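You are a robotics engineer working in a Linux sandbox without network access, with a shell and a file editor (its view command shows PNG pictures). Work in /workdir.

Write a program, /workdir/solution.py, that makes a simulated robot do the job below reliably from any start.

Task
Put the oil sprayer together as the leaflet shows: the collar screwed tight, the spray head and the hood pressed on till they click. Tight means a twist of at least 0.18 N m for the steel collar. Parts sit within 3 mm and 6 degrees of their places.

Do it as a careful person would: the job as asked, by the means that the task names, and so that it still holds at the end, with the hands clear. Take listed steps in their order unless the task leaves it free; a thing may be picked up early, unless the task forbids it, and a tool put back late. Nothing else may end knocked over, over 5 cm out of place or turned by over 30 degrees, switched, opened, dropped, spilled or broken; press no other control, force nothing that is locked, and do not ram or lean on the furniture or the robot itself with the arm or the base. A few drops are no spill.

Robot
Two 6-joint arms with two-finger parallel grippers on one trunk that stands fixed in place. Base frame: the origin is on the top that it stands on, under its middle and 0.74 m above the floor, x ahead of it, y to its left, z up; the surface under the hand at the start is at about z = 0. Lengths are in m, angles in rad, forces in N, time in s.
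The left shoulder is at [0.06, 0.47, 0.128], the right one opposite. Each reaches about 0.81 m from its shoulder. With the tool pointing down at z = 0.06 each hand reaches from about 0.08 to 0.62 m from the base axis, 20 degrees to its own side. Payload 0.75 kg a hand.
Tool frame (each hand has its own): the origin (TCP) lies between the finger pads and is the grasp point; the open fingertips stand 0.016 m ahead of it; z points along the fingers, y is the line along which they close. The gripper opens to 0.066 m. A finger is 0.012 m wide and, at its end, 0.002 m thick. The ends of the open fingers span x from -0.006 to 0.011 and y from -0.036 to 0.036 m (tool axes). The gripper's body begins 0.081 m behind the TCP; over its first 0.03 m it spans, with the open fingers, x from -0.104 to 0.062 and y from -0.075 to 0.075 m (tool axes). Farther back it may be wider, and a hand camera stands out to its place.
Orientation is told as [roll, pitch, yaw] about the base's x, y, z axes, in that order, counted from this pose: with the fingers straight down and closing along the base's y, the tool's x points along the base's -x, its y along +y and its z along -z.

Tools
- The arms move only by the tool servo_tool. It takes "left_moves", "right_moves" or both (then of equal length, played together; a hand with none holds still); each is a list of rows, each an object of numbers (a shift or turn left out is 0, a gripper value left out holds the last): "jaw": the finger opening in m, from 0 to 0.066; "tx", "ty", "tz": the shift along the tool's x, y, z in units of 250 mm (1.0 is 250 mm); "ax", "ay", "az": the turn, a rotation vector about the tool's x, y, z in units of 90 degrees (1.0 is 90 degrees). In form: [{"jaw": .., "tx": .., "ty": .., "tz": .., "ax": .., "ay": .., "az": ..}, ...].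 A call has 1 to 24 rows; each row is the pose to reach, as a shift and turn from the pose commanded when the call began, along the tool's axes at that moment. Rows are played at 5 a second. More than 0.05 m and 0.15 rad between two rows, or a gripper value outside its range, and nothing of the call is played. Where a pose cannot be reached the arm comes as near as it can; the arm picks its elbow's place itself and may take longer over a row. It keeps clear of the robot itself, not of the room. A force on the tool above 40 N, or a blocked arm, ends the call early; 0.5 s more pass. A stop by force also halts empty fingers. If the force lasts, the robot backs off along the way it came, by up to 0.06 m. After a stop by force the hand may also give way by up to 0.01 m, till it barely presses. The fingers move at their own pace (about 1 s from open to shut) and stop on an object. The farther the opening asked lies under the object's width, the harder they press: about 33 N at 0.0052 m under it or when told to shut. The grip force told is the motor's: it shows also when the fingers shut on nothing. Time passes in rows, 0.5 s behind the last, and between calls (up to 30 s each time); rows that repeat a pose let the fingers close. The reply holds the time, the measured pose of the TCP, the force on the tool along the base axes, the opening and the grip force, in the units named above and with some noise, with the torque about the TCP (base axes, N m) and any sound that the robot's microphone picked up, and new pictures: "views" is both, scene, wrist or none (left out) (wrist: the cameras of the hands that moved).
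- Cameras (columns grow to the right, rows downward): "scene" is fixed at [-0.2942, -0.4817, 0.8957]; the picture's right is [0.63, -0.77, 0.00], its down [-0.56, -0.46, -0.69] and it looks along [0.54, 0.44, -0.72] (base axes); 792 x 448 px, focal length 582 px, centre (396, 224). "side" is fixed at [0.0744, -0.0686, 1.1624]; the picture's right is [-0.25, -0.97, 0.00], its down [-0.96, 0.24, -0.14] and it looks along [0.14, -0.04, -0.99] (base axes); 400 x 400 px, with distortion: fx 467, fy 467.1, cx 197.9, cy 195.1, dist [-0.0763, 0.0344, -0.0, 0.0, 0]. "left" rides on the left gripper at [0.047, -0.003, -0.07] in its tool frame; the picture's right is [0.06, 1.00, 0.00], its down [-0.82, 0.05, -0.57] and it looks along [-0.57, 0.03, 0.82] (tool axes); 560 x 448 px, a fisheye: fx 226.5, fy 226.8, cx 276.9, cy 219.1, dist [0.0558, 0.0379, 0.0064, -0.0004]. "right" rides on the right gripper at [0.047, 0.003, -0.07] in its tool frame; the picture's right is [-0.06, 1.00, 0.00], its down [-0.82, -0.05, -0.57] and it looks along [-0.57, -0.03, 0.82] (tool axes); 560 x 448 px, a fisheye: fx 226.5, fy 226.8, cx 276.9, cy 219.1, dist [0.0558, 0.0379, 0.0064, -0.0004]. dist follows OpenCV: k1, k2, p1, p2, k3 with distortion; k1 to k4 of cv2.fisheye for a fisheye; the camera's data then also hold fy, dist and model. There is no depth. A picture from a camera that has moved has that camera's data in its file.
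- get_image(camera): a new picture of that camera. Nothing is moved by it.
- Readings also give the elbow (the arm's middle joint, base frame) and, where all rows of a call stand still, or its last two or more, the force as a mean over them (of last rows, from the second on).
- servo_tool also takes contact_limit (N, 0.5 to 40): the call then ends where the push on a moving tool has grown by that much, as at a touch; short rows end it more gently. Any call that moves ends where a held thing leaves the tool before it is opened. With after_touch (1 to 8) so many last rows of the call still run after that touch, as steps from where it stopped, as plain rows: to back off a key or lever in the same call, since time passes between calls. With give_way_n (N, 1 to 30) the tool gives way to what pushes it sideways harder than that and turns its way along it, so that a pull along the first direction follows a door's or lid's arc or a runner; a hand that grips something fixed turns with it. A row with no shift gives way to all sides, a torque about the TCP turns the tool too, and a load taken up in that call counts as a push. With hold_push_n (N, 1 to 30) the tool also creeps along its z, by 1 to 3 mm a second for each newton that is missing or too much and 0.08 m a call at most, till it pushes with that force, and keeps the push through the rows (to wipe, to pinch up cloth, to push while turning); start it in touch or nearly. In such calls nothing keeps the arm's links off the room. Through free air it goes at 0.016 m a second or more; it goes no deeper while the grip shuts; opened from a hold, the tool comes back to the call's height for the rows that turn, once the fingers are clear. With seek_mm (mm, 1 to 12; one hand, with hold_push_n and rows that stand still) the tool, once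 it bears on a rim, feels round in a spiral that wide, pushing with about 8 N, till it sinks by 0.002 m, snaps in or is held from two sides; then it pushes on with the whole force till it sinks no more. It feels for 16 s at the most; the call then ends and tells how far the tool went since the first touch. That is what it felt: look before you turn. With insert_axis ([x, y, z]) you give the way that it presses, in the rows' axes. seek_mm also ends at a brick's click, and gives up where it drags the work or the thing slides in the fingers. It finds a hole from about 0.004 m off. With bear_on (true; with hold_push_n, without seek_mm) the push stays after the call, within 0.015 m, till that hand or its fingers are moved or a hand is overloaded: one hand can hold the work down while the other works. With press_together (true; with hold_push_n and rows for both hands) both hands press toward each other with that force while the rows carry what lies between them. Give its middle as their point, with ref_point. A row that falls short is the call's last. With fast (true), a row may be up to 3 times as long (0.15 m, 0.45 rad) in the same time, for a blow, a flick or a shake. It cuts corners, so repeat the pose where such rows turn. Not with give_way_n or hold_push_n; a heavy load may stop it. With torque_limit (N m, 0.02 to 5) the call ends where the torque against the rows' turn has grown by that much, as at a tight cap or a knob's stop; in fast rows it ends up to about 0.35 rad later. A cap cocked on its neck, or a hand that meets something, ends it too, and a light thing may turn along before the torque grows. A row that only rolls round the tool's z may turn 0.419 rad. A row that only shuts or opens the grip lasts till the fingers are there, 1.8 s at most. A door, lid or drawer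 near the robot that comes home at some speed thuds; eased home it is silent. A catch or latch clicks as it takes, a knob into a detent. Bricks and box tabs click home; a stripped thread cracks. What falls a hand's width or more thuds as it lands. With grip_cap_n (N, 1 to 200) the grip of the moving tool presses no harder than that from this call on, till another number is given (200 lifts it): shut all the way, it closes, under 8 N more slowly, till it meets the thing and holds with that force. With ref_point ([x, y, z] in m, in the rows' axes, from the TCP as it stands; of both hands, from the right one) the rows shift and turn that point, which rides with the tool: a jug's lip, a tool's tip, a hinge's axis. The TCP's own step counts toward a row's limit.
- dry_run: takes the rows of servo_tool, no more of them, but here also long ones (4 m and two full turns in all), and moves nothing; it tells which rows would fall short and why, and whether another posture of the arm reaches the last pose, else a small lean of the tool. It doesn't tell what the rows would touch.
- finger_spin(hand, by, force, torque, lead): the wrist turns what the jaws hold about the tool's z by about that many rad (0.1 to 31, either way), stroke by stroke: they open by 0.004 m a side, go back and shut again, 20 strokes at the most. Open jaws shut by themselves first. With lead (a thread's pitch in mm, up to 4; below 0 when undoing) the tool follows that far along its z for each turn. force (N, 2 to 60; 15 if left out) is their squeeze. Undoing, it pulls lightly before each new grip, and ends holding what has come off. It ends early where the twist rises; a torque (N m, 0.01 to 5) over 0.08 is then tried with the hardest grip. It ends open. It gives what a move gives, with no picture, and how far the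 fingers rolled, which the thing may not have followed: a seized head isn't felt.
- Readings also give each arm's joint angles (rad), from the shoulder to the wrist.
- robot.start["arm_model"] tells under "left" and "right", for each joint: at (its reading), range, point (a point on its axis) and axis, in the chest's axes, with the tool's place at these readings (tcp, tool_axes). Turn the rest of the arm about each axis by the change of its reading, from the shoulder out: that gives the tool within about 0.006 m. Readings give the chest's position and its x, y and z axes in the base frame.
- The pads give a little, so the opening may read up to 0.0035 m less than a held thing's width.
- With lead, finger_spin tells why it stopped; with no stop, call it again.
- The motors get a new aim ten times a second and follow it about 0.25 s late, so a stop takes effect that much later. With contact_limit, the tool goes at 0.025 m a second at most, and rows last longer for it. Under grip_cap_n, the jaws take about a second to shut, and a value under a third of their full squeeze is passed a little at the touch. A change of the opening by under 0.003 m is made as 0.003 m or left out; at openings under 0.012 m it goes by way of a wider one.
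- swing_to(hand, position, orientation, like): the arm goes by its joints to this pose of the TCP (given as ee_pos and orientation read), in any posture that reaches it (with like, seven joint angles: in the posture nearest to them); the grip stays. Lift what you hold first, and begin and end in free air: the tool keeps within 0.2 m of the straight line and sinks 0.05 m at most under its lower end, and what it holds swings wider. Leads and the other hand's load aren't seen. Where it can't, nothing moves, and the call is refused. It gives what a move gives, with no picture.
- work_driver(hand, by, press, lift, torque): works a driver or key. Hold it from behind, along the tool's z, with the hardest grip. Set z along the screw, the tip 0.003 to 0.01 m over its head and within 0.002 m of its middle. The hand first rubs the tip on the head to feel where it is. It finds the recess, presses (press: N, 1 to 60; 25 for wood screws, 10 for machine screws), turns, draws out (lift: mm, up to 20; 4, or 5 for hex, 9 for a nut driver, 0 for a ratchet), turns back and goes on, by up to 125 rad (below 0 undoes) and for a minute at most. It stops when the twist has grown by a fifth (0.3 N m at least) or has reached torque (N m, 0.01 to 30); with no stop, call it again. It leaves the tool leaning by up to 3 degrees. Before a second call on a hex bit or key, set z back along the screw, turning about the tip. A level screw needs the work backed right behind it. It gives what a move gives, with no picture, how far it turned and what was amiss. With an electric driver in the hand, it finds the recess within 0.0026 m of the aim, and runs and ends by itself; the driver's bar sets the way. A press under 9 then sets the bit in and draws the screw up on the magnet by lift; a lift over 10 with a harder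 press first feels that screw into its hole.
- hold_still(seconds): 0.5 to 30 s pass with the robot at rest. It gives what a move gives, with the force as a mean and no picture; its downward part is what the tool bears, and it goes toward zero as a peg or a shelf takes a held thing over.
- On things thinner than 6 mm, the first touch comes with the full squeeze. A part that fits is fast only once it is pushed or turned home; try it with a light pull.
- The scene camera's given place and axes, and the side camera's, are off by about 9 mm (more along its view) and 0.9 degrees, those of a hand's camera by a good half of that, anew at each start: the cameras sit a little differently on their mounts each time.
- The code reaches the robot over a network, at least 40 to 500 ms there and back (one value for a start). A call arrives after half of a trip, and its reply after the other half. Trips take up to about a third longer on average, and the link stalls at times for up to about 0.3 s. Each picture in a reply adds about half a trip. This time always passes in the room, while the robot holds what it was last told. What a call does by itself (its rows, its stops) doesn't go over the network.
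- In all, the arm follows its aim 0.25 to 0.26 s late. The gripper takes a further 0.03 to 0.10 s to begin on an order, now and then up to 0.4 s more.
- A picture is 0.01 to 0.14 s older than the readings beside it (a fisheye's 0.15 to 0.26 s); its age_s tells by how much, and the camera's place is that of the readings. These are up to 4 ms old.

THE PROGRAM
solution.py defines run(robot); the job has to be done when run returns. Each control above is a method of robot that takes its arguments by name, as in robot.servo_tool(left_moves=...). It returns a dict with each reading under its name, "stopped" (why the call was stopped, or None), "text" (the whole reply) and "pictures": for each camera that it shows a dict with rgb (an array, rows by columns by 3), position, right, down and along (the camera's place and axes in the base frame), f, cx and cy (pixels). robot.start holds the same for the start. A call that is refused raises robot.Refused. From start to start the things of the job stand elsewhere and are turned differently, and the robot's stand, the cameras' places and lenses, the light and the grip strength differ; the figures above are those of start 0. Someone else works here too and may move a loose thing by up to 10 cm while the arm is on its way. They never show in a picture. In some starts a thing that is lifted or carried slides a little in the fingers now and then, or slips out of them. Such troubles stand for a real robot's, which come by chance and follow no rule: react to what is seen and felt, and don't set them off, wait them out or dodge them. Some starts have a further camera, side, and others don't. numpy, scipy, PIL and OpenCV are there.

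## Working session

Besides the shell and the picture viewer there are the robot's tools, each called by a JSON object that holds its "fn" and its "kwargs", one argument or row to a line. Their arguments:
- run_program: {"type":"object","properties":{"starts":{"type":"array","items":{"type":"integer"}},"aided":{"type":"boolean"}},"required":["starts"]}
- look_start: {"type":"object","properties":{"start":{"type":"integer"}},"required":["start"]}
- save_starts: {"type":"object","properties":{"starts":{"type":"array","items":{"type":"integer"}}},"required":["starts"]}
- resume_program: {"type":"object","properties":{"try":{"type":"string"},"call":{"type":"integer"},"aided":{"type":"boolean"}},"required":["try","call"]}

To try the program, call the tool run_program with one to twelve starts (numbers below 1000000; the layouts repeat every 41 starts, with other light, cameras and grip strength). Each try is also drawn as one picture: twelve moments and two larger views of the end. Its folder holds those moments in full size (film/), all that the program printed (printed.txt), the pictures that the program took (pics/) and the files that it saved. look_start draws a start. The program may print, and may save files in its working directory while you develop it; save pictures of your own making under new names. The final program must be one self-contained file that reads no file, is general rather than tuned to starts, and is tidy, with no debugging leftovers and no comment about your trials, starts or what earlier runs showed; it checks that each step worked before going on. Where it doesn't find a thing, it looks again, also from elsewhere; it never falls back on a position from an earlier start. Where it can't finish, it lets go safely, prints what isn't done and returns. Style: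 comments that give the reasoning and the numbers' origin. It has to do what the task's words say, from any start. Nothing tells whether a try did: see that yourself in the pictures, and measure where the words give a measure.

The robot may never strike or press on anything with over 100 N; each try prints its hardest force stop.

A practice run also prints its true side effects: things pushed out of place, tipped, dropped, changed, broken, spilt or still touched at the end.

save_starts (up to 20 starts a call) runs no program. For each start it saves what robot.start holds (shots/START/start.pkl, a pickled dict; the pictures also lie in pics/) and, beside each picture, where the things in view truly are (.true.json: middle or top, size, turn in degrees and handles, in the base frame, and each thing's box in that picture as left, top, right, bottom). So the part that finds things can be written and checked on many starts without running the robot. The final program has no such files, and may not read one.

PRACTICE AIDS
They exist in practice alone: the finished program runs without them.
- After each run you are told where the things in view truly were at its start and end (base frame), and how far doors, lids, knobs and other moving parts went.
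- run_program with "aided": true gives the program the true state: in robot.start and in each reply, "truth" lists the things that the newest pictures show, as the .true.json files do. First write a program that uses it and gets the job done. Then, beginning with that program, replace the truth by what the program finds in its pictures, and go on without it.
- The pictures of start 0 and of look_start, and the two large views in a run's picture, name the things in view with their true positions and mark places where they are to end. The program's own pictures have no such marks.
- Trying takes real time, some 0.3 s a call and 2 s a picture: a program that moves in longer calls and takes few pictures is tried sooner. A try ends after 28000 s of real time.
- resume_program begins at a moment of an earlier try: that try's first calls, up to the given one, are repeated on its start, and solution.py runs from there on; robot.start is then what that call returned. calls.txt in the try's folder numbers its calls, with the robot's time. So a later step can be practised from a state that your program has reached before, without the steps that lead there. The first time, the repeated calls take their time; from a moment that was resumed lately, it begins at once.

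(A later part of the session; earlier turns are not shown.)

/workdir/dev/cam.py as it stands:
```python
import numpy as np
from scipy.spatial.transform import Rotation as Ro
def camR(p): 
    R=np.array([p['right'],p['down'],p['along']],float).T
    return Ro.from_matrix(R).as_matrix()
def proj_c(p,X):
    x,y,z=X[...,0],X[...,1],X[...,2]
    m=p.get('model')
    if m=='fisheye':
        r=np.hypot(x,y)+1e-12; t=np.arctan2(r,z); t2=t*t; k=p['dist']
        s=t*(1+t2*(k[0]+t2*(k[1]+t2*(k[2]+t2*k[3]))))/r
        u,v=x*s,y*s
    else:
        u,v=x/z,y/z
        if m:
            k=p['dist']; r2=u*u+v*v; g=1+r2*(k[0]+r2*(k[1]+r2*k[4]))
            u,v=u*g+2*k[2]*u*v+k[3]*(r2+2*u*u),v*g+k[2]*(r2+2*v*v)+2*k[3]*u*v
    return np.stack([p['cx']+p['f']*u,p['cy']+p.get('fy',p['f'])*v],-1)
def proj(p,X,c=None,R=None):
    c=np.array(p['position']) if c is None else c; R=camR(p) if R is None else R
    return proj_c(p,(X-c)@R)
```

View /workdir/v.png

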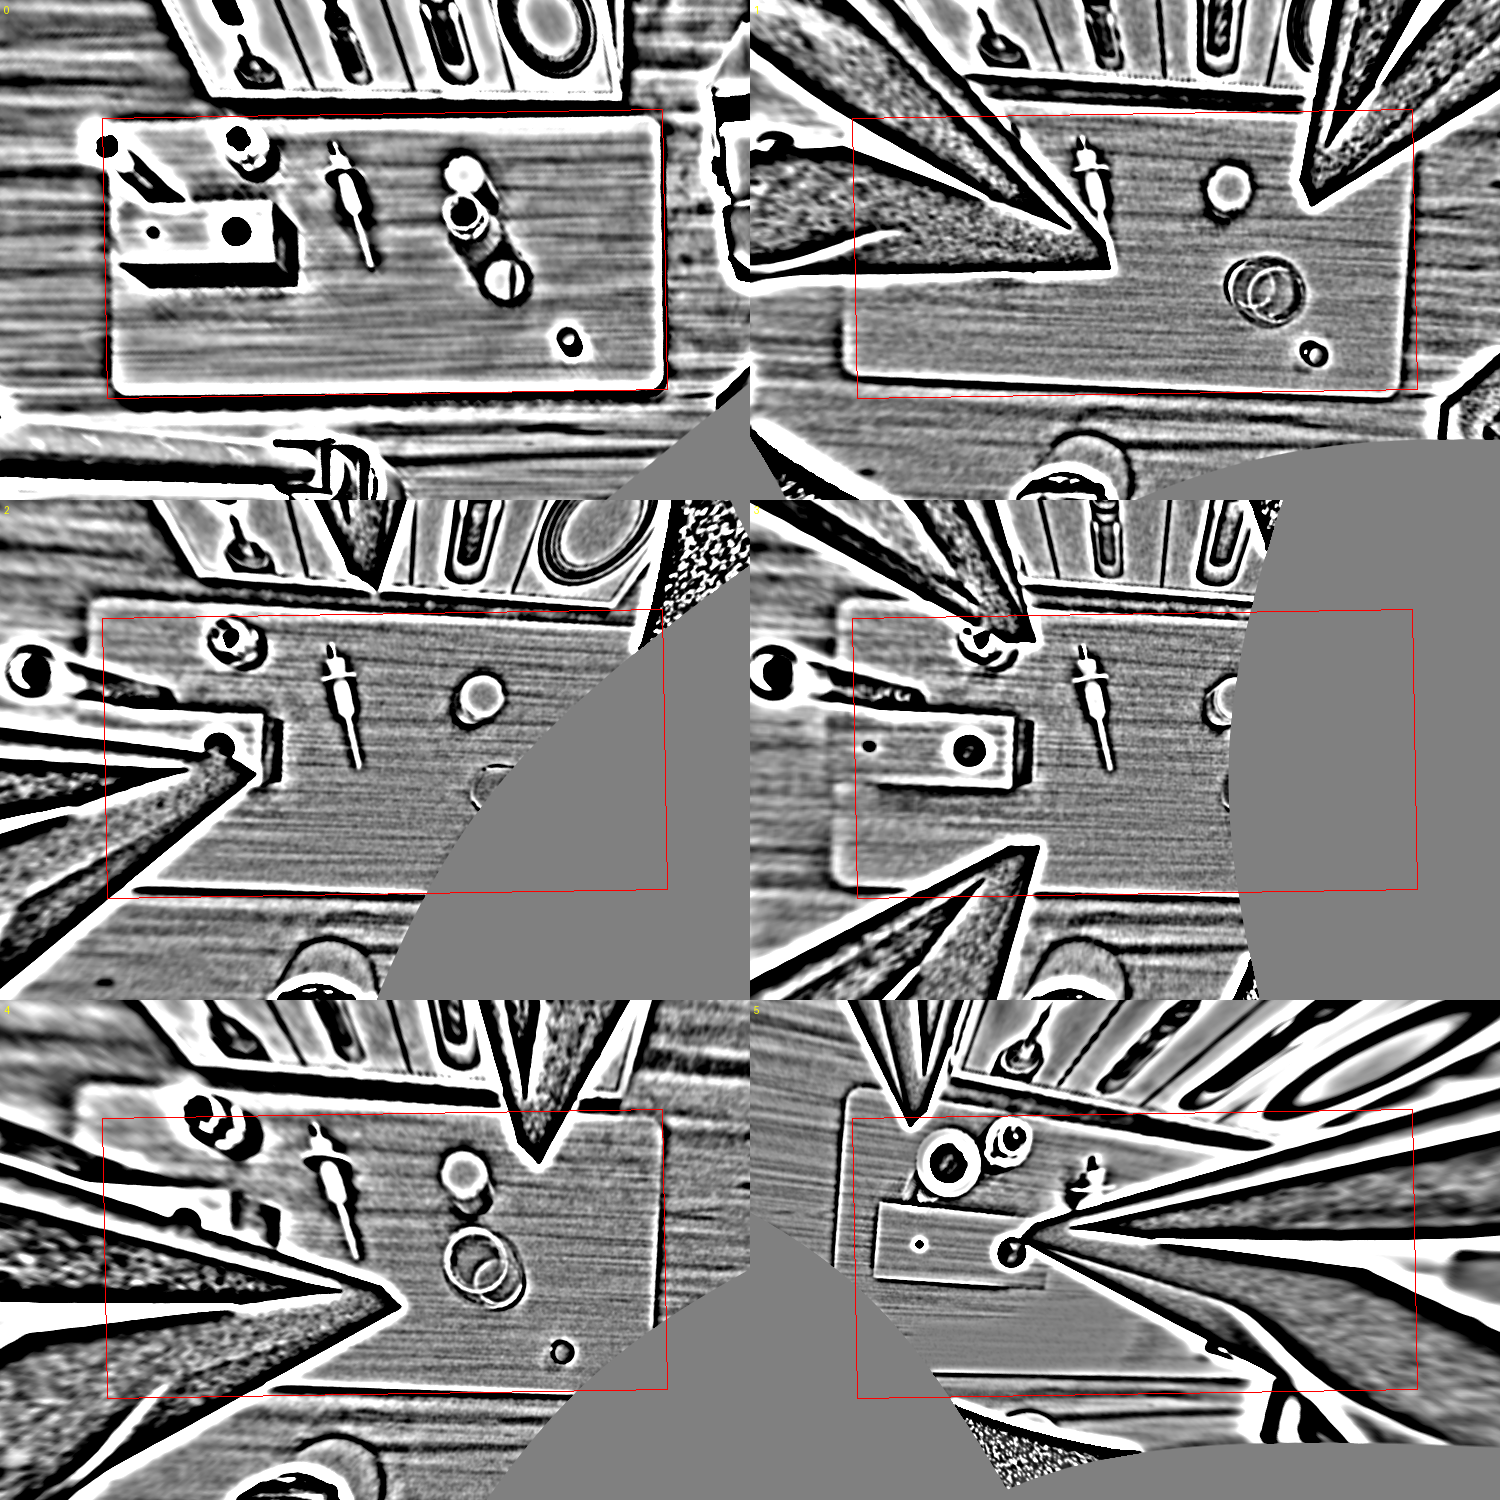

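```bash
cd /workdir; cat > dev/kin.py <<'E'
import numpy as np
from scipy.spatial.transform import Rotation as Ro
R0=np.diag([-1.,1,-1])
def pose(r,h): return np.array(r[h+'_ee_pos']), Ro.from_euler('xyz',r[h+'_orientation']).as_matrix()@R0
def ori(yaw,pitch=0,roll=0): return Ro.from_euler('xyz',[roll,pitch,yaw]).as_matrix()@R0
def rx(a): c,s=np.cos(a),np.sin(a); return np.array([[1,0,0],[0,c,-s],[0,s,c]])
def ry(a): c,s=np.cos(a),np.sin(a); return np.array([[c,0,s],[0,1,0],[-s,0,c]])
def rz(a): c,s=np.cos(a),np.sin(a); return np.array([[c,-s,0],[s,c,0],[0,0,1]])
SG={'left':np.array([-1,1,1,-1,1,-1]),'right':np.ones(6)}
def joints(r,h): return np.array(r[h+'_joint angles'])[[0,1,3,4,5,6]]*SG[h]
SH={'left':np.array([0.06,0.47,0.128]),'right':np.array([0.06,-0.47,0.128])}
A,B,C,D=0.05955,0.3,0.3,0.1995
def chain(h,q):
    R=rz(q[0]); ax=[R[:,2],R[:,1]]; s=SH[h]
    R=R@ry(q[1]); e=s+R@[A,0,B]; ax.append(R[:,1])
    R=R@ry(q[2]-np.pi/2); w=e+R@[C,0,0]; ax.append(R[:,0])
    R=R@rx(q[3]); ax.append(R[:,1]); R=R@ry(q[4]); ax.append(R[:,0]); R=R@rx(q[5])
    return np.array([s,s,e,w,w,w]),np.array(ax),w+R@[D,0,0],R@ry(np.pi/2)
def fk(h,q): return chain(h,q)[2:]
def jac(h,q):
    o,a,p,R=chain(h,q); return np.vstack([np.cross(a,p-o).T,a.T])
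LO=np.array([-3.054,-1.815,0.035,-3.054,-1.8326,-3.054]); HI=np.array([3.054,1.2217,3.106,3.054,2.199,3.054])
def ik(h,p,R,ref):
    w=np.array(p)-D*R[:,2]-SH[h]; r=np.hypot(w[0],w[1]); d=np.hypot(r,w[2]); U=np.hypot(A,B)
    c=(d*d+U*U-C*C)/(2*d*U)
    if c>1: return None
    el=np.arctan2(w[2],r)+np.arccos(c); q1=np.arctan2(B,A)-el
    q2=np.pi/2-q1-np.arctan2(w[2]-U*np.sin(el),r-U*np.cos(el)); q0=np.arctan2(w[1],w[0])
    M=(rz(q0)@ry(q1+q2-np.pi/2)).T@R@ry(-np.pi/2)
    best=None
    for s in(1,-1):
        q4=s*np.arccos(np.clip(M[0,0],-1,1)); q3=np.arctan2(s*M[1,0],-s*M[2,0]); q5=np.arctan2(s*M[0,1],s*M[0,2])
        q=np.array([q0,q1,q2,q3,q4,q5])
        if best is None or np.abs(q-ref).sum()<np.abs(best-ref).sum(): best=q
    return best
E
python3 - <<'E'
import sys,pickle; sys.path.insert(0,'dev')
from kin import *
L=pickle.load(open('runs/004_start0/log.pkl','rb'))
np.set_printoptions(precision=2,suppress=True,linewidth=160)
E=[];T=[]
for r in L[1:]:
    h,p,R=r['cmd']; q=joints(r,h); qc=ik(h,p,R,q); qq=ik(h,*pose(r,h),q)
    t=jac(h,q).T@np.r_[r[h+'_force'],r[h+'_wrist_torque']]
    E.append(qq-qc);T.append(t)
    if len(E)%2: print(h[0],np.round((qq-q)*1000,1),np.round((qq-qc)*1000).astype(int),t)
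E

```

```text
r [-0.1 -0.6  1.4  0.1 -1.3  1.7] [  0  -5   6 -11  -4   4] [-0.1   0.14  3.92 -0.5   1.71  0.02]
r [ 0.8 -1.1  2.2  0.1 -0.2  0.8] [ 2 -4  3 -9 -3  2] [-0.17 -0.29  0.71 -0.23  0.56  0.08]
r [ 1.  -0.4  1.7  0.2 -2.4  1. ] [ 2 -3  2 -9 -3  3] [ 0.41 -0.01  0.97  0.23  0.39 -0.05]
r [ 0.3 -1.3  1.9 -0.9 -1.8  0.8] [  5  -2  15 -15  -2  -1] [ 0.91  1.13  4.83 -0.2   3.52  0.01]
r [-1.1 -1.8  1.9 -1.2 -2.1  1. ] [  1   3   2 -11   6   6] [-0.21  1.94  4.79 -0.16  3.86  0.08]
r [ 0.   0.6  1.  -0.3 -0.9  1.3] [ -1  -1   6 -10   6  -1] [0.35 0.7  3.87 0.09 3.2  0.02]
r [-0.1  0.1  1.4 -1.4 -1.1  1.5] [  2   2   7 -11  -1   3] [0.38 2.01 5.29 0.17 3.43 0.02]
r [ 0.5  0.7  1.2 -1.4 -1.7  1.1] [  4   3   9 -11  -3   5] [0.16 1.63 5.07 0.07 3.39 0.04]
r [ 0.6 -0.7  1.6 -1.4 -0.6  1.1] [ -1   5   0 -11   3   0] [ 0.03 -2.   -1.5  -0.07 -0.24 -0.  ]
r [-0.1  1.5 -2.1 -1.2  0.6  0.4] [ -2  14 -10 -11  10  -1] [-0.38 -2.38 -3.61 -0.28 -1.73 -0.05]
r [ 1.1  0.1  1.1 -1.  -1.8 -0.4] [ -1   9   7 -11   2   0] [-0.33  2.66  5.08 -0.17  2.84 -0.07]
r [-0.2 -0.2  0.3 -1.3 -1.7  2.2] [ -1   2   8 -11  -1   1] [-0.55  2.43  6.38 -0.26  4.12 -0.05]
r [ 0.4  1.2  0.2 -1.3 -0.9  0.8] [ -1   7   0 -11   2   0] [-0.12  0.48  2.37 -0.07  1.81 -0.03]
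r [-0.  -1.   1.5 -0.9 -1.3  0.3] [  2  20  -4 -11   5   3] [ 0.58 -1.93 -4.39  0.16 -2.6  -0.02]
r [-0.7 -0.1  2.4 -0.7 -3.  -0.3] [  3  28   2 -11  -1   4] [ 1.05 -1.74 -5.22  0.4  -3.58 -0.  ]
r [-0.6  0.3 -0.7  0.2  0.3 -0.7] [  1  32   7 -10  -2   1] [ 0.41  2.51  1.56  0.13 -0.11 -0.02]
r [-0.8 -1.   1.1  0.4 -1.3  1. ] [  1  29   7 -10   3   3] [0.32 2.67 1.93 0.11 0.33 0.03]
r [ 1.2 -0.3 -0.5 -0.7 -0.   1.4] [  1  27  -3 -11   5   3] [ 0.44 -2.13 -5.08  0.15 -3.09  0.01]
r [-0.2 -0.2  1.3  0.6 -2.4 -0.1] [ 4 11 12 -9 -3  2] [-0.04  3.68  5.32  0.02  3.36  0.  ]
r [ 0.6 -2.1  0.9 -1.1 -1.   1.5] [  8  -4   0 -11   0  10] [ 0.11 -1.68 -1.99  0.03 -0.08 -0.  ]
r [-0.  -0.2  0.8 -1.3 -1.3  1.1] [  8   9   9 -11  -9   9] [-0.15 -0.4  -4.31 -0.18 -2.79 -0.05]
r [-0.7 -0.3  1.8 -1.2 -2.9  0.4] [ 21  16   5 -11   2  19] [ 0.35  2.    1.82  0.27 -0.82  0.02]
l [ 0.  -0.9  2.   1.3 -1.4 -0.2] [  2 -13  15  15  -6   2] [ 0.05 -0.    3.52  0.41  1.55 -0.01]
l [-0.1 -1.8  1.6  0.1 -1.8 -1.7] [-3 -2 -9 12  8 -8] [-0.32 -1.93 -1.78 -0.25  0.12 -0.07]
l [ 1.  -1.5  2.4 -0.9 -2.5 -0.9] [ 1 -9  0 11  3 -6] [-0.16 -2.58 -2.19 -0.12 -0.23 -0.06]
```

```bash
cd /workdir; cat > dev/base.py <<'E'
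import numpy as np, pickle
from kin import *
class Bot:
    def __init__(s,robot):
        s.robot=robot; s.r=robot.start; s.log=[dict(robot.start,tag='start')]
        s.cmd={}; s.u={}
        for h in('left','right'):
            p,R=pose(s.r,h); s.cmd[h]=(p,R0 if np.abs(R-R0).max()<0.05 else R); s.u[h]=ik(h,*s.cmd[h],joints(s.r,h))
    def q(s,h): return ik(h,*pose(s.r,h),joints(s.r,h))
    def rows(s,h,qs,jaw):
        p0,Rc=s.cmd[h]; rows=[]
        for q in qs:
            p,R=fk(h,q); d=Rc.T@(p-p0); w=Ro.from_matrix(Rc.T@R).as_rotvec()
            row=dict(zip(['tx','ty','tz','ax','ay','az'],map(float,[*(d/0.25),*(w/(np.pi/2))])))
            if jaw is not None: row['jaw']=jaw
            rows.append(row)
        s.cmd[h]=(p,R); s.u[h]=q
        return rows
    def goq(s,T,jaw=None,views='none',tail=0,tag='',**kw):
        n=1
        for h,q in T.items():
            P=[fk(h,s.u[h]+(q-s.u[h])*k/20) for k in range(21)]
            n=max(n,int(max(max(np.linalg.norm(a[0]-b[0])/0.035,Ro.from_matrix(a[1].T@b[1]).magnitude()/0.13) for a,b in zip(P,P[1:]))*20)+1)
        Q={h:[s.u[h]+(q-s.u[h])*min(k/n,1) for k in range(1,n+1+tail)] for h,q in T.items()}
        for i in range(0,n+tail,20):
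            last=i+20>=n+tail
            s.r=s.robot.servo_tool(**{h+'_moves':s.rows(h,Q[h][i:i+20],jaw) for h in T},views=views if last else 'none',**kw)
            s.log.append(dict(s.r,u=dict(s.u),tag=tag))
            if s.r['stopped']: print('STOP',s.r['stopped'])
        return s.r
    def go(s,T,**kw):
        Q={h:ik(h,p,R,s.u[h]) for h,(p,R) in T.items()}
        for h,q in Q.items(): assert q is not None and (q>LO).all() and (q<HI).all(),(h,T[h],q)
        return s.goq(Q,**kw)
    def save(s): pickle.dump(s.log,open('log.pkl','wb'))
def aim(h,p,pitch,roll=0.,dyaw=0.):
    """tool in the arm's plane, leaning outward by pitch"""
    w=np.array(p)-SH[h]; return np.array(p,float), rz(np.arctan2(w[1],w[0])+dyaw)@ry(-pitch)@R0@rz(roll)
E
cat > solution.py <<'E'
import sys; sys.path.insert(0,'/workdir/dev')
from base import *
def run(robot):
    b=Bot(robot)
    print(robot.start['left_orientation'],robot.start['right_orientation'])
    bx=[t for t in robot.start['truth'] if 'block' in t['name'] or 'bottle' in t['name']][0]['centre'][0]
    try:
        rng=np.random.default_rng(1)
        for P in ([0.24,0.14,0.2],[0.2,0.32,0.2]):
            T={'left':aim('left',P,0),'right':aim('right',np.array(P)*[1,-1,1],0)}
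            b.go(T,tail=2,views='wrist')
            u0=dict(b.u)
            for k in list(range(1,9))+list(range(7,-9,-1))+list(range(-7,5)):
                b.goq({h:u0[h]+k*np.array([0.003,0.007,-0.005,0.005,0.004,0.004]) for h in u0},tag='ramp')
        home={h:aim(h,[0.25,0.4*(1 if h=='left' else -1),0.25],0) for h in('left','right')}
        b.go(home)
        for h,sg in(('left',1),('right',-1)):
            for P,pit,roll,dy in [([0.22,0.25,0.25],-0.3,0,0),([0.22,0.15,0.25],-0.3,1.2,0),([0.22,0.15,0.25],0,-1.2,0),([0.22,0.1,0.22],0,2.4,0),([0.22,0.1,0.22],0,-2.4,0),([0.22,0.0,0.22],0,0,0),([0.25,-0.03,0.2],0.2,0,0),
                                  ([0.22,0.05,0.22],0.0,0,0),([0.2,0.1,0.22],0.5,0,0),([0.2,0.1,0.22],0.5,0,0.8),([0.2,0.1,0.22],0.5,0,-0.8),([0.2,0.1,0.22],0.5,2.8,0),([0.2,0.1,0.25],1.2,2.8,0),([0.2,0.05,0.25],1.57,2.8,0),([0.2,0.05,0.25],1.57,-2.8,0),([0.2,0.1,0.25],1.0,-2.8,0),([0.2,0.15,0.25],0,-1.5,0),([0.22,0.25,0.25],-0.3,0,0)]:
                p,R=aim(h,np.array(P)*[1,sg,1],pit,roll*sg,dy*sg)
                ref=b.u[h].copy(); ref[3]=0; ref[5]=-roll*sg*0+b.u[h][5]*0
                q=ik(h,p,R,ref)
                if dy==0: q=ik(h,p,R,np.r_[q[:3],0,np.pi-pit-q[1]-q[2],roll*sg])
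                if q is None or (q<LO).any() or (q>HI).any(): print('skip',h,P,pit,roll,q); continue
                r=b.goq({h:q},tail=3,views='wrist',tag='pic')
                print(h,P,pit,roll,np.round(q,2),np.round((b.q(h)-q)*1000))
            b.go({h:home[h]})
    finally: b.save()
E
```

```text
(no output)
```

{"fn": "run_program", "kwargs": {
  "starts": [0,8,16],
  "aided": true
}}

```text
start 0: the program ran to its end; ended at 274 s after 125 calls; force stops 0; side effects: none; picture: runs/005_start0/film.png
truly, at the start (base frame, m): glass sprayer bottle middle [0.216, -0.158, 0.068], turned 66.0 degrees; steel filter tube middle [0.287, 0.172, 0.059], turned 145.0 degrees; white spray pump middle [0.287, -0.007, 0.023], turned 102.0 degrees; steel collar middle [0.342, 0.096, 0.027], turned 8.0 degrees; green spray head middle [0.154, -0.223, 0.022], turned 167.0 degrees; pale green hood middle [0.3, -0.129, 0.032], turned 102.0 degrees; drying block middle [0.243, 0.13, 0.032], turned -89.0 degrees
truly, at the end (base frame, m): glass sprayer bottle middle [0.216, -0.158, 0.068], turned 66.0 degrees; steel filter tube middle [0.287, 0.172, 0.059], turned 145.0 degrees; white spray pump middle [0.287, -0.007, 0.023], turned 102.0 degrees; steel collar middle [0.342, 0.096, 0.027], turned 8.0 degrees; green spray head middle [0.154, -0.223, 0.022], turned 167.0 degrees; pale green hood middle [0.3, -0.129, 0.032], turned 102.0 degrees; drying block middle [0.243, 0.13, 0.032], turned -89.0 degrees; small maple board middle [0.246, -0.035, 0.006], turned -89.0 degrees
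-1.   -0.07  1.76 -0.45  1.2   1.12] [-5.  6. -1. 16.  4. -9.]
left [0.2, 0.1, 0.22] 0.5 2.8 [-1.21 -0.19  1.89  0.    0.94  2.8 ] [-3. 26. -9.  8. 14. -4.]
left [0.2, 0.1, 0.25] 1.2 2.8 [-1.21 -0.43  2.36  0.    0.02  2.8 ] [  -5.   20.   -6.  122.   16. -111.]
left [0.2, 0.05, 0.25] 1.57 2.8 [-1.25 -0.18  2.41 -0.   -0.66  2.8 ] [ 1. -7. -5.  0. 17.  7.]
left [0.2, 0.05, 0.25] 1.57 -2.8 [-1.25 -0.18  2.41  0.   -0.66 -2.8 ] [-3. -4. -1.  4. 16.  6.]
left [0.2, 0.1, 0.25] 1.0 -2.8 [-1.21 -0.41  2.21 -0.    0.34 -2.8 ] [-4. 23.  7.  7.  2. -1.]
left [0.2, 0.15, 0.25] 0 -1.5 [-1.16 -0.03  1.54 -0.    1.64 -1.5 ] [-11.  -1.   3.   7.   5.  -9.]
left [0.22, 0.25, 0.25] -0.3 0 [-0.94 -0.09  1.64 -0.    1.9  -0.  ] [-14.  26. -10.   6.   6. -15.]
right [0.22, 0.25, 0.25] -0.3 0 [ 0.94 -0.09  1.64  0.    1.9   0.  ] [-1.  1.  9. -3. -2.  4.]
right [0.22, 0.15, 0.25] -0.3 1.2 [ 1.11  0.2   1.27 -0.    1.97 -1.2 ] [-1.  5.  0. -5.  4.  8.]
right [0.22, 0.15, 0.25] 0 -1.2 [ 1.11 -0.    1.5   0.    1.64  1.2 ] [  4.  36. -14.  -5.  16.  -1.]
right [0.22, 0.1, 0.22] 0 2.4 [ 1.16  0.15  1.41 -0.    1.58 -2.4 ] [-1.  2.  4. -7. 10.  6.]
right [0.22, 0.1, 0.22] 0 -2.4 [1.16 0.15 1.41 0.   1.58 2.4 ] [ 3.  7. -1. -7.  8. -1.]
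right [0.22, 0.0, 0.22] 0 0 [ 1.24  0.53  0.83 -0.    1.78  0.  ] [ -3.  14. -12.  -5.  18.   1.]
right [0.25, -0.03, 0.2] 0.2 0 [ 1.21  0.5   0.95 -0.    1.48  0.  ] [ 4. 38. -3. -7. 10.  1.]
right [0.22, 0.05, 0.22] 0.0 0 [1.21 0.32 1.17 0.   1.66 0.  ] [ 6. 37. -7. -7.  3.  2.]
right [0.2, 0.1, 0.22] 0.5 0 [ 1.21 -0.19  1.89 -0.    0.94 -0.  ] [ 1. 24. -4. -6. 16. -1.]
right [0.2, 0.1, 0.22] 0.5 0 [ 1.41 -0.07  1.76 -0.45  1.2   1.12] [-3.  1.  5.  3.  9. -8.]
right [0.2, 0.1, 0.22] 0.5 0 [ 1.   -0.07  1.76  0.45  1.2  -1.12] [  5.  -0.   6. -11.   2.   8.]
right [0.2, 0.1, 0.22] 0.5 2.8 [ 1.21 -0.19  1.89 -0.    0.94 -2.8 ] [  1.  29.  -9. -10.  16.   9.]
right [0.2, 0.1, 0.25] 1.2 2.8 [ 1.21 -0.43  2.36 -0.    0.02 -2.8 ] [ -4.  14.  -2. -93.  20.  83.]
right [0.2, 0.05, 0.25] 1.57 2.8 [ 1.25 -0.18  2.41  0.   -0.66 -2.8 ] [ -6. -15.   1.  10.  24. -17.]
right [0.2, 0.05, 0.25] 1.57 -2.8 [ 1.25 -0.18  2.41 -0.   -0.66  2.8 ] [-2. -1.  1. -3. 11. -9.]
right [0.2, 0.1, 0.25] 1.0 -2.8 [ 1.21 -0.41  2.21  0.    0.34  2.8 ] [ -4.  19.  12.  12.   5. -19.]
right [0.2, 0.15, 0.25] 0 -1.5 [ 1.16 -0.03  1.54  0.    1.64  1.5 ] [ 2.  4. -1. -3.  8.  4.]
right [0.22, 0.25, 0.25] -0.3 0 [ 0.94 -0.09  1.64  0.    1.9   0.  ] [  4.  30. -14.  -4.   7.   8.]

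start 8: the program ran to its end; ended at 232 s after 125 calls; force stops 0; side effects: none; picture: runs/005_start8/film.png
truly, at the start (base frame, m): glass sprayer bottle middle [0.26, -0.079, 0.068], turned -42.0 degrees; steel filter tube middle [0.316, 0.024, 0.059], turned -80.0 degrees; white spray pump middle [0.389, 0.058, 0.023], turned 11.0 degrees; steel collar middle [0.424, -0.046, 0.027], turned -14.0 degrees; green spray head middle [0.239, 0.075, 0.022], turned 98.0 degrees; pale green hood middle [0.399, -0.174, 0.032], turned 48.0 degrees; drying block middle [0.308, 0.115, 0.032], turned -90.0 degrees; small maple board middle [0.308, -0.05, 0.006], turned -90.0 degrees; oil sprayer leaflet middle [0.57, 0.003, 0.133], turned -88.0 degrees
truly, at the end (base frame, m): glass sprayer bottle middle [0.26, -0.079, 0.068], turned -42.0 degrees; steel filter tube middle [0.316, 0.024, 0.059], turned -80.0 degrees; white spray pump middle [0.389, 0.058, 0.023], turned 11.0 degrees; steel collar middle [0.424, -0.046, 0.027], turned -14.0 degrees; green spray head middle [0.239, 0.075, 0.022], turned 98.0 degrees; pale green hood middle [0.399, -0.174, 0.032], turned 48.0 degrees; drying block middle [0.308, 0.115, 0.032], turned -90.0 degrees; small maple board middle [0.308, -0.05, 0.006], turned -90.0 degrees
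 -2.   9.  15. -10.]
left [0.2, 0.1, 0.22] 0.5 2.8 [-1.21 -0.19  1.89  0.    0.94  2.8 ] [  4.  20. -19.   2.  24.  -5.]
left [0.2, 0.1, 0.25] 1.2 2.8 [-1.21 -0.43  2.36  0.    0.02  2.8 ] [  -7.   16.  -15.  107.   20. -106.]
left [0.2, 0.05, 0.25] 1.57 2.8 [-1.25 -0.18  2.41 -0.   -0.66  2.8 ] [ -3. -19. -11.  -3.  29.   5.]
left [0.2, 0.05, 0.25] 1.57 -2.8 [-1.25 -0.18  2.41  0.   -0.66 -2.8 ] [  0. -10.  -4.   9.  20.  -2.]
left [0.2, 0.1, 0.25] 1.0 -2.8 [-1.21 -0.41  2.21 -0.    0.34 -2.8 ] [-2. 14. 14. -6.  1. 11.]
left [0.2, 0.15, 0.25] 0 -1.5 [-1.16 -0.03  1.54 -0.    1.64 -1.5 ] [-9. -0. -4.  3. 13. -9.]
left [0.22, 0.25, 0.25] -0.3 0 [-0.94 -0.09  1.64 -0.    1.9  -0.  ] [ -4.  16. -15.   2.   9.  -1.]
right [0.22, 0.25, 0.25] -0.3 0 [ 0.94 -0.09  1.64  0.    1.9   0.  ] [ -2. -19.   6.  -3.   9.  -3.]
right [0.22, 0.15, 0.25] -0.3 1.2 [ 1.11  0.2   1.27 -0.    1.97 -1.2 ] [ -1. -11.   3.  -4.   7.   5.]
right [0.22, 0.15, 0.25] 0 -1.2 [ 1.11 -0.    1.5   0.    1.64  1.2 ] [ -0.  20. -10.  -1.  17.  -2.]
right [0.22, 0.1, 0.22] 0 2.4 [ 1.16  0.15  1.41 -0.    1.58 -2.4 ] [ 1. -8. -3. -7. 19.  6.]
right [0.22, 0.1, 0.22] 0 -2.4 [1.16 0.15 1.41 0.   1.58 2.4 ] [-0. -4. -8. -3. 20. -8.]
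right [0.22, 0.0, 0.22] 0 0 [ 1.24  0.53  0.83 -0.    1.78  0.  ] [ -2.  -2. -13.  -4.  17.   2.]
right [0.25, -0.03, 0.2] 0.2 0 [ 1.21  0.5   0.95 -0.    1.48  0.  ] [  3.  24. -11.  -4.  21.  -3.]
right [0.22, 0.05, 0.22] 0.0 0 [1.21 0.32 1.17 0.   1.66 0.  ] [ 3. 26. -7. -5. 11.  0.]
right [0.2, 0.1, 0.22] 0.5 0 [ 1.21 -0.19  1.89 -0.    0.94 -0.  ] [ -2.  20. -14.  -0.  23.  -4.]
right [0.2, 0.1, 0.22] 0.5 0 [ 1.41 -0.07  1.76 -0.45  1.2   1.12] [  1. -14.   5.  -2.   9.  -6.]
right [0.2, 0.1, 0.22] 0.5 0 [ 1.   -0.07  1.76  0.45  1.2  -1.12] [  2.  -5.  -6. -10.  17.   8.]
right [0.2, 0.1, 0.22] 0.5 2.8 [ 1.21 -0.19  1.89 -0.    0.94 -2.8 ] [ -3.  18. -12.   0.  22.   3.]
right [0.2, 0.1, 0.25] 1.2 2.8 [ 1.21 -0.43  2.36 -0.    0.02 -2.8 ] [  3.   8. -12.  23.  31. -30.]
right [0.2, 0.05, 0.25] 1.57 2.8 [ 1.25 -0.18  2.41  0.   -0.66 -2.8 ] [-11. -21.  -4. -23.  24.  18.]
right [0.2, 0.05, 0.25] 1.57 -2.8 [ 1.25 -0.18  2.41 -0.   -0.66  2.8 ] [ -2. -19.  -1.  -9.  23.   1.]
right [0.2, 0.1, 0.25] 1.0 -2.8 [ 1.21 -0.41  2.21  0.    0.34  2.8 ] [ 4.  9. -3. -1. 27. -4.]
right [0.2, 0.15, 0.25] 0 -1.5 [ 1.16 -0.03  1.54  0.    1.64  1.5 ] [ 5. -9. -4. -3. 13.  3.]
right [0.22, 0.25, 0.25] -0.3 0 [ 0.94 -0.09  1.64  0.    1.9   0.  ] [  2.  20. -18.  -0.  14.   5.]

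start 16: the program ran to its end; ended at 227 s after 125 calls; force stops 0; side effects: none; picture: runs/005_start16/film.png
truly, at the start (base frame, m): glass sprayer bottle middle [0.264, -0.022, 0.068], turned -51.0 degrees; steel filter tube middle [0.386, 0.112, 0.059], turned 100.0 degrees; white spray pump middle [0.34, 0.14, 0.023], turned 162.0 degrees; steel collar middle [0.38, -0.005, 0.027], turned -27.0 degrees; green spray head middle [0.165, -0.145, 0.022], turned 139.0 degrees; pale green hood middle [0.416, -0.115, 0.032], turned 16.0 degrees; drying block middle [0.285, 0.158, 0.032], turned -87.0 degrees; small maple board middle [0.293, -0.006, 0.006], turned -87.0 degrees; oil sprayer leaflet middle [0.57, -0.023, 0.133], turned -92.0 degrees
truly, at the end (base frame, m): glass sprayer bottle middle [0.264, -0.022, 0.068], turned -51.0 degrees; steel filter tube middle [0.386, 0.112, 0.059], turned 100.0 degrees; white spray pump middle [0.34, 0.14, 0.023], turned 162.0 degrees; steel collar middle [0.38, -0.005, 0.027], turned -27.0 degrees; green spray head middle [0.165, -0.145, 0.022], turned 139.0 degrees; pale green hood middle [0.416, -0.115, 0.032], turned 16.0 degrees; drying block middle [0.285, 0.158, 0.032], turned -87.0 degrees
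 -10.  -0.   8.  10. -14.]
left [0.2, 0.1, 0.22] 0.5 2.8 [-1.21 -0.19  1.89  0.    0.94  2.8 ] [  0.  16. -11.   3.  18.  -6.]
left [0.2, 0.1, 0.25] 1.2 2.8 [-1.21 -0.43  2.36  0.    0.02  2.8 ] [  0.   4. -12.  69.  29. -66.]
left [0.2, 0.05, 0.25] 1.57 2.8 [-1.25 -0.18  2.41 -0.   -0.66  2.8 ] [ -3. -23.  -9. -21.  33.  17.]
left [0.2, 0.05, 0.25] 1.57 -2.8 [-1.25 -0.18  2.41  0.   -0.66 -2.8 ] [  2. -16.  -2.  13.  18.  -3.]
left [0.2, 0.1, 0.25] 1.0 -2.8 [-1.21 -0.41  2.21 -0.    0.34 -2.8 ] [ -5.   9.   3.  17.  14. -15.]
left [0.2, 0.15, 0.25] 0 -1.5 [-1.16 -0.03  1.54 -0.    1.64 -1.5 ] [ 0. -8. -2. -2. 10. -2.]
left [0.22, 0.25, 0.25] -0.3 0 [-0.94 -0.09  1.64 -0.    1.9  -0.  ] [ -2.  19. -16.  -2.  12.  -5.]
right [0.22, 0.25, 0.25] -0.3 0 [ 0.94 -0.09  1.64  0.    1.9   0.  ] [-2. -9. -3. -3. 16. -4.]
right [0.22, 0.15, 0.25] -0.3 1.2 [ 1.11  0.2   1.27 -0.    1.97 -1.2 ] [-1. -5. -1. -4. 11.  1.]
right [0.22, 0.15, 0.25] 0 -1.2 [ 1.11 -0.    1.5   0.    1.64  1.2 ] [ -1.  27. -17.   1.  19.  -9.]
right [0.22, 0.1, 0.22] 0 2.4 [ 1.16  0.15  1.41 -0.    1.58 -2.4 ] [ -1. -10.   7.  -3.  13.   6.]
right [0.22, 0.1, 0.22] 0 -2.4 [1.16 0.15 1.41 0.   1.58 2.4 ] [ 2. -3. -3. -4. 15. -2.]
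right [0.22, 0.0, 0.22] 0 0 [ 1.24  0.53  0.83 -0.    1.78  0.  ] [-0. -7.  9. -4.  5.  2.]
right [0.25, -0.03, 0.2] 0.2 0 [ 1.21  0.5   0.95 -0.    1.48  0.  ] [  3.  24. -12.  -3.  17.  -4.]
right [0.22, 0.05, 0.22] 0.0 0 [1.21 0.32 1.17 0.   1.66 0.  ] [  2.  35. -11.  -5.   8.  -4.]
right [0.2, 0.1, 0.22] 0.5 0 [ 1.21 -0.19  1.89 -0.    0.94 -0.  ] [ -2.  20. -12.  -1.  19.  -7.]
right [0.2, 0.1, 0.22] 0.5 0 [ 1.41 -0.07  1.76 -0.45  1.2   1.12] [  1. -12.  10.   1.   7.  -8.]
right [0.2, 0.1, 0.22] 0.5 0 [ 1.   -0.07  1.76  0.45  1.2  -1.12] [  5.  -5.  -4. -15.  15.  13.]
right [0.2, 0.1, 0.22] 0.5 2.8 [ 1.21 -0.19  1.89 -0.    0.94 -2.8 ] [  1.  20. -15.  -5.  24.   5.]
right [0.2, 0.1, 0.25] 1.2 2.8 [ 1.21 -0.43  2.36 -0.    0.02 -2.8 ] [  2.  11. -11.   4.  21.  -6.]
right [0.2, 0.05, 0.25] 1.57 2.8 [ 1.25 -0.18  2.41  0.   -0.66 -2.8 ] [ -7. -18.  -7. -34.  22.  25.]
right [0.2, 0.05, 0.25] 1.57 -2.8 [ 1.25 -0.18  2.41 -0.   -0.66  2.8 ] [  2. -16.  -2.   3.  22.  -5.]
right [0.2, 0.1, 0.25] 1.0 -2.8 [ 1.21 -0.41  2.21  0.    0.34  2.8 ] [ 2. 13.  5. -1. 16.  1.]
right [0.2, 0.15, 0.25] 0 -1.5 [ 1.16 -0.03  1.54  0.    1.64  1.5 ] [ 3. -5. -5. -2. 16.  3.]
right [0.22, 0.25, 0.25] -0.3 0 [ 0.94 -0.09  1.64  0.    1.9   0.  ] [ -0.  23. -18.  -3.  11.  -2.]
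```

```bash
cd /workdir; cat > dev/plot.py <<'E'
import numpy as np, cv2
def plot(series,w=300,h=220,title='',xl=None,yl=None):
    im=np.full((h,w,3),255,'u1')
    X=np.concatenate([np.asarray(s[0],float) for s in series]);Y=np.concatenate([np.asarray(s[1],float) for s in series])
    x0,x1=xl or (X.min(),X.max()+1e-9);y0,y1=yl or (Y.min(),Y.max()+1e-9)
    cols=[(0,0,255),(0,150,0),(255,0,0),(0,160,220),(200,0,200),(0,0,0),(150,150,0)]
    f=lambda x,y:(int(30+(x-x0)/(x1-x0)*(w-40)),int(h-20-(y-y0)/(y1-y0)*(h-40)))
    if y0<0<y1: cv2.line(im,f(x0,0),f(x1,0),(200,200,200))
    for k,s in enumerate(series):
        P=[f(*z) for z in zip(s[0],s[1])]
        for p in P: cv2.circle(im,p,2,cols[k%7],-1)
        if len(s)<3:
            for a,b in zip(P,P[1:]): cv2.line(im,a,b,cols[k%7])
    for t,p in((f'{y1:.3g}',(0,20)),(f'{y0:.3g}',(0,h-20)),(f'{x0:.3g}',(30,h-5)),(f'{x1:.3g}',(w-45,h-5)),(title,(60,12))): cv2.putText(im,t,p,0,0.38,(0,0,0))
    return im
def grid(ims,cols):
    ims=list(ims)
    while len(ims)%cols: ims.append(np.zeros_like(ims[0]))
    return np.vstack([np.hstack(ims[i:i+cols]) for i in range(0,len(ims),cols)])
E
python3 - <<'E'
import sys,pickle; sys.path.insert(0,'dev')
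from kin import *; from plot import *
ims=[]
for s in(0,8,16):
    L=pickle.load(open(f'runs/005_start{s}/log.pkl','rb'))
    print(L[0]['left_orientation'],L[0]['right_orientation'])
    R=[r for r in L if r['tag']=='ramp']
    for j in range(6):
        S=[]
        for h in('left','right'):
            for seg in(R[:36],R[36:]):
                u=np.array([r['u'][h] for r in seg]); q=np.array([ik(h,*pose(r,h),joints(r,h)) for r in seg])
                S.append((1000*(u[:,j]-u[15,j]),1000*(q[:,j]-u[:,j])))
        ims.append(plot(S,title=f's{s} j{j}'))
cv2.imwrite('v.png',grid(ims,6))
E
```

```text
[0.002, 0.009, 0.0] [-0.003, 0.007, 0.0]
[0.011, 0.007, -0.002] [-0.011, 0.007, 0.002]
[0.009, 0.009, -0.002] [-0.01, 0.007, 0.001]
```

View /workdir/v.png

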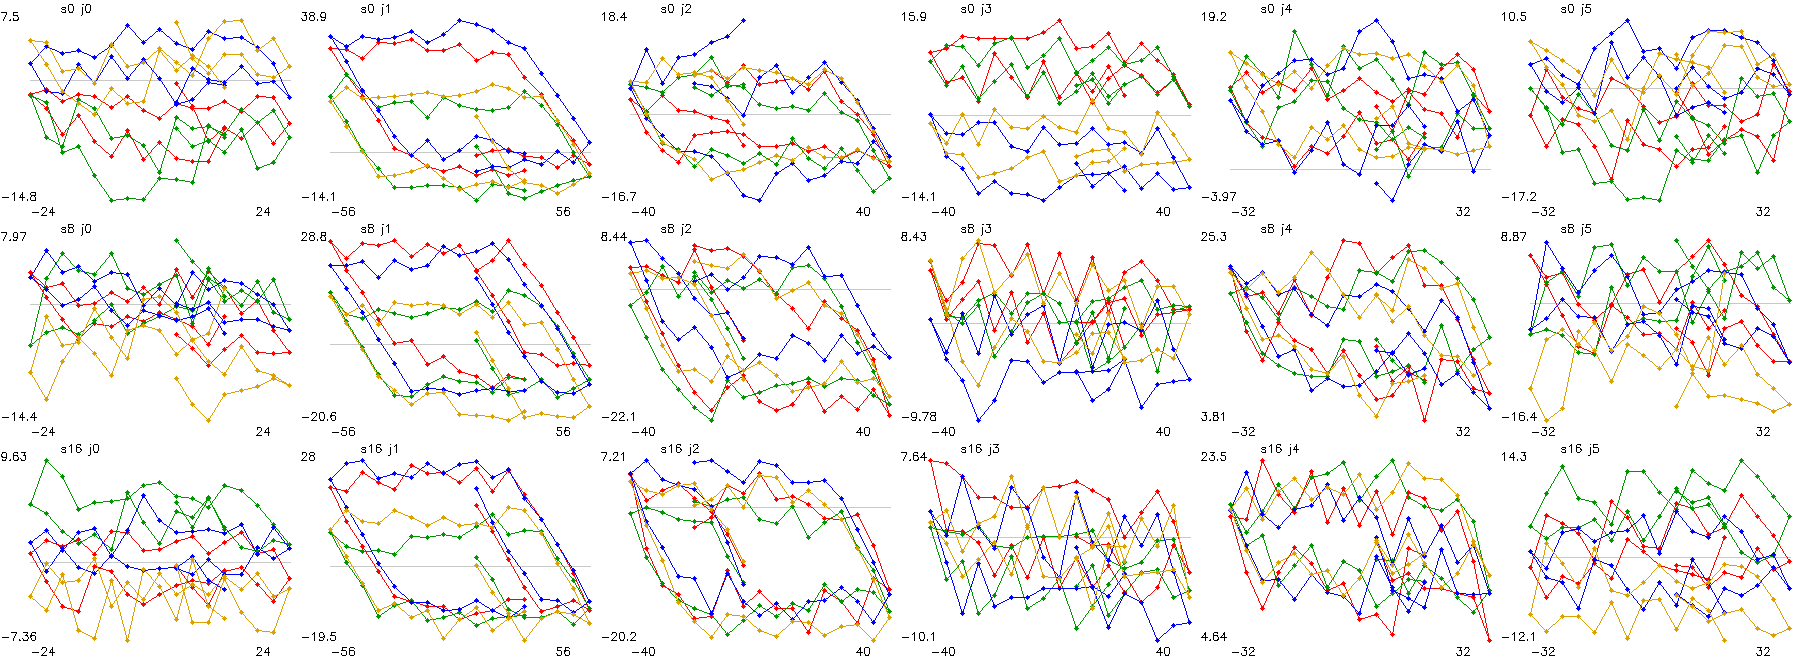

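```bash
cd /workdir; cat >> dev/cam.py <<'E'
def rays_c(p,uv):
    x=(uv[...,0]-p['cx'])/p['f']; y=(uv[...,1]-p['cy'])/p.get('fy',p['f']); m=p.get('model')
    r=np.hypot(x,y)+1e-12
    if m=='fisheye':
        k=p['dist']; T=np.linspace(0,1.6,800); t2=T*T
        t=np.interp(r,T*(1+t2*(k[0]+t2*(k[1]+t2*(k[2]+t2*k[3])))),T)
    elif m:
        k=p['dist']; T=np.linspace(0,1.2,800); t2=T*T
        t=np.arctan(np.interp(r,T*(1+t2*(k[0]+t2*(k[1]+t2*k[4]))),T))
    else: t=np.arctan(r)
    return np.stack([np.sin(t)*x/r,np.sin(t)*y/r,np.cos(t)],-1)
E
cat > dev/sfm0.py <<'E'
import sys,pickle,cv2,time; sys.path.insert(0,'/workdir/dev')
from kin import *; from cam import *
np.set_printoptions(precision=2,suppress=True,linewidth=160)
L=pickle.load(open(sys.argv[1],'rb'))
V=[dict(p,h=c,q=ik(c,*pose(r,c),joints(r,c)),pose=pose(r,c),tag=r['tag']) for r in L for c,p in r.get('pictures',{}).items() if c in('left','right')]
sift=cv2.SIFT_create(1500,contrastThreshold=0.01)
for h in('left','right'):
    G=np.array([cv2.cvtColor(v['rgb'],cv2.COLOR_RGB2GRAY) for v in V if v['h']==h])
    m=cv2.erode((np.percentile(G,85,axis=0)>110).astype('u1'),np.ones((9,9)))
    for v in V:
        if v['h']==h:
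            k,d=sift.detectAndCompute(cv2.cvtColor(v['rgb'],cv2.COLOR_RGB2GRAY),m)
            v['uv']=np.array([x.pt for x in k]); v['d']=np.sqrt(d/d.sum(1,keepdims=True)); v['ray']=rays_c(v,v['uv'])
t=time.time();M=[]
cnt=np.zeros((len(V),len(V)),int)
for i,a in enumerate(V):
    for j,b in enumerate(V[:i]):
        S=a['d']@b['d'].T
        ra=a['ray']@camR(a).T; rb=b['ray']@camR(b).T
        n=S.argmax(1); s1=S.max(1); mut=S.argmax(0)[n]==np.arange(len(n)); S[np.arange(len(n)),n]=0; s2=S.max(1)
        ok=mut&((1-s1)<0.6*(1-s2))&(a['ray'][:,2]>0.2)&(b['ray'][n,2]>0.2)
        I=np.nonzero(ok)[0];J=n[I]
        if len(I)<15: continue
        E,inl=cv2.findEssentialMat(a['ray'][I,:2]/a['ray'][I,2:],b['ray'][J,:2]/b['ray'][J,2:],np.eye(3),cv2.USAC_MAGSAC,0.999,0.006)
        if inl is None: continue
        inl=inl.ravel()>0; cnt[i,j]=inl.sum()
        if inl.sum()>=15: M.append((i,j,I[inl],J[inl]))
print(time.time()-t,[len(v['uv']) for v in V]); print(((cnt+cnt.T)>=15).sum(1)); print((cnt+cnt.T).max(1))
pickle.dump((V,M),open(sys.argv[2],'wb'))
im=[]
for i,j,I,J in M[::len(M)//4][:4]:
    o=np.hstack([V[i]['rgb'],V[j]['rgb']])[...,::-1].copy()
    for a,b in zip(V[i]['uv'][I],V[j]['uv'][J]): cv2.circle(o,np.int32(a),2,(255,0,0));cv2.circle(o,np.int32(b+[560,0]),2,(255,0,0))
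    im.append(o)
cv2.imwrite('v.png',np.vstack([np.hstack(im[:2]),np.hstack(im[2:])]))
E
python3 dev/sfm0.py runs/005_start8/log.pkl dev/m8.pkl
```

```text
20.919955015182495 [989, 1198, 1005, 1138, 1001, 1106, 1100, 1158, 888, 1182, 1141, 931, 1149, 1026, 1162, 1148, 1226, 1147, 1190, 1191, 1171, 1038, 1010, 1080, 1047, 1071, 1005, 900, 952, 1035, 948, 1015, 1009, 1014, 1078, 899, 996, 969, 989, 926, 959, 1062]
[21 26 27 26 19 26 29 15 28 11 27 29 23 23 27 27 17 19 34 26 24 35 27 26 25 16 25  5 22 20 14 26 22 29 20 16 32 29 20 31 18 24]
[ 69 139  67  88  73 109 333  73 148  73  77 129 116 129 100 107 109  68 192 192 116 147 148 333 240  52  75  28  45  97  97  91  78  94  84  52 162 162 107
 123  75 240]
```

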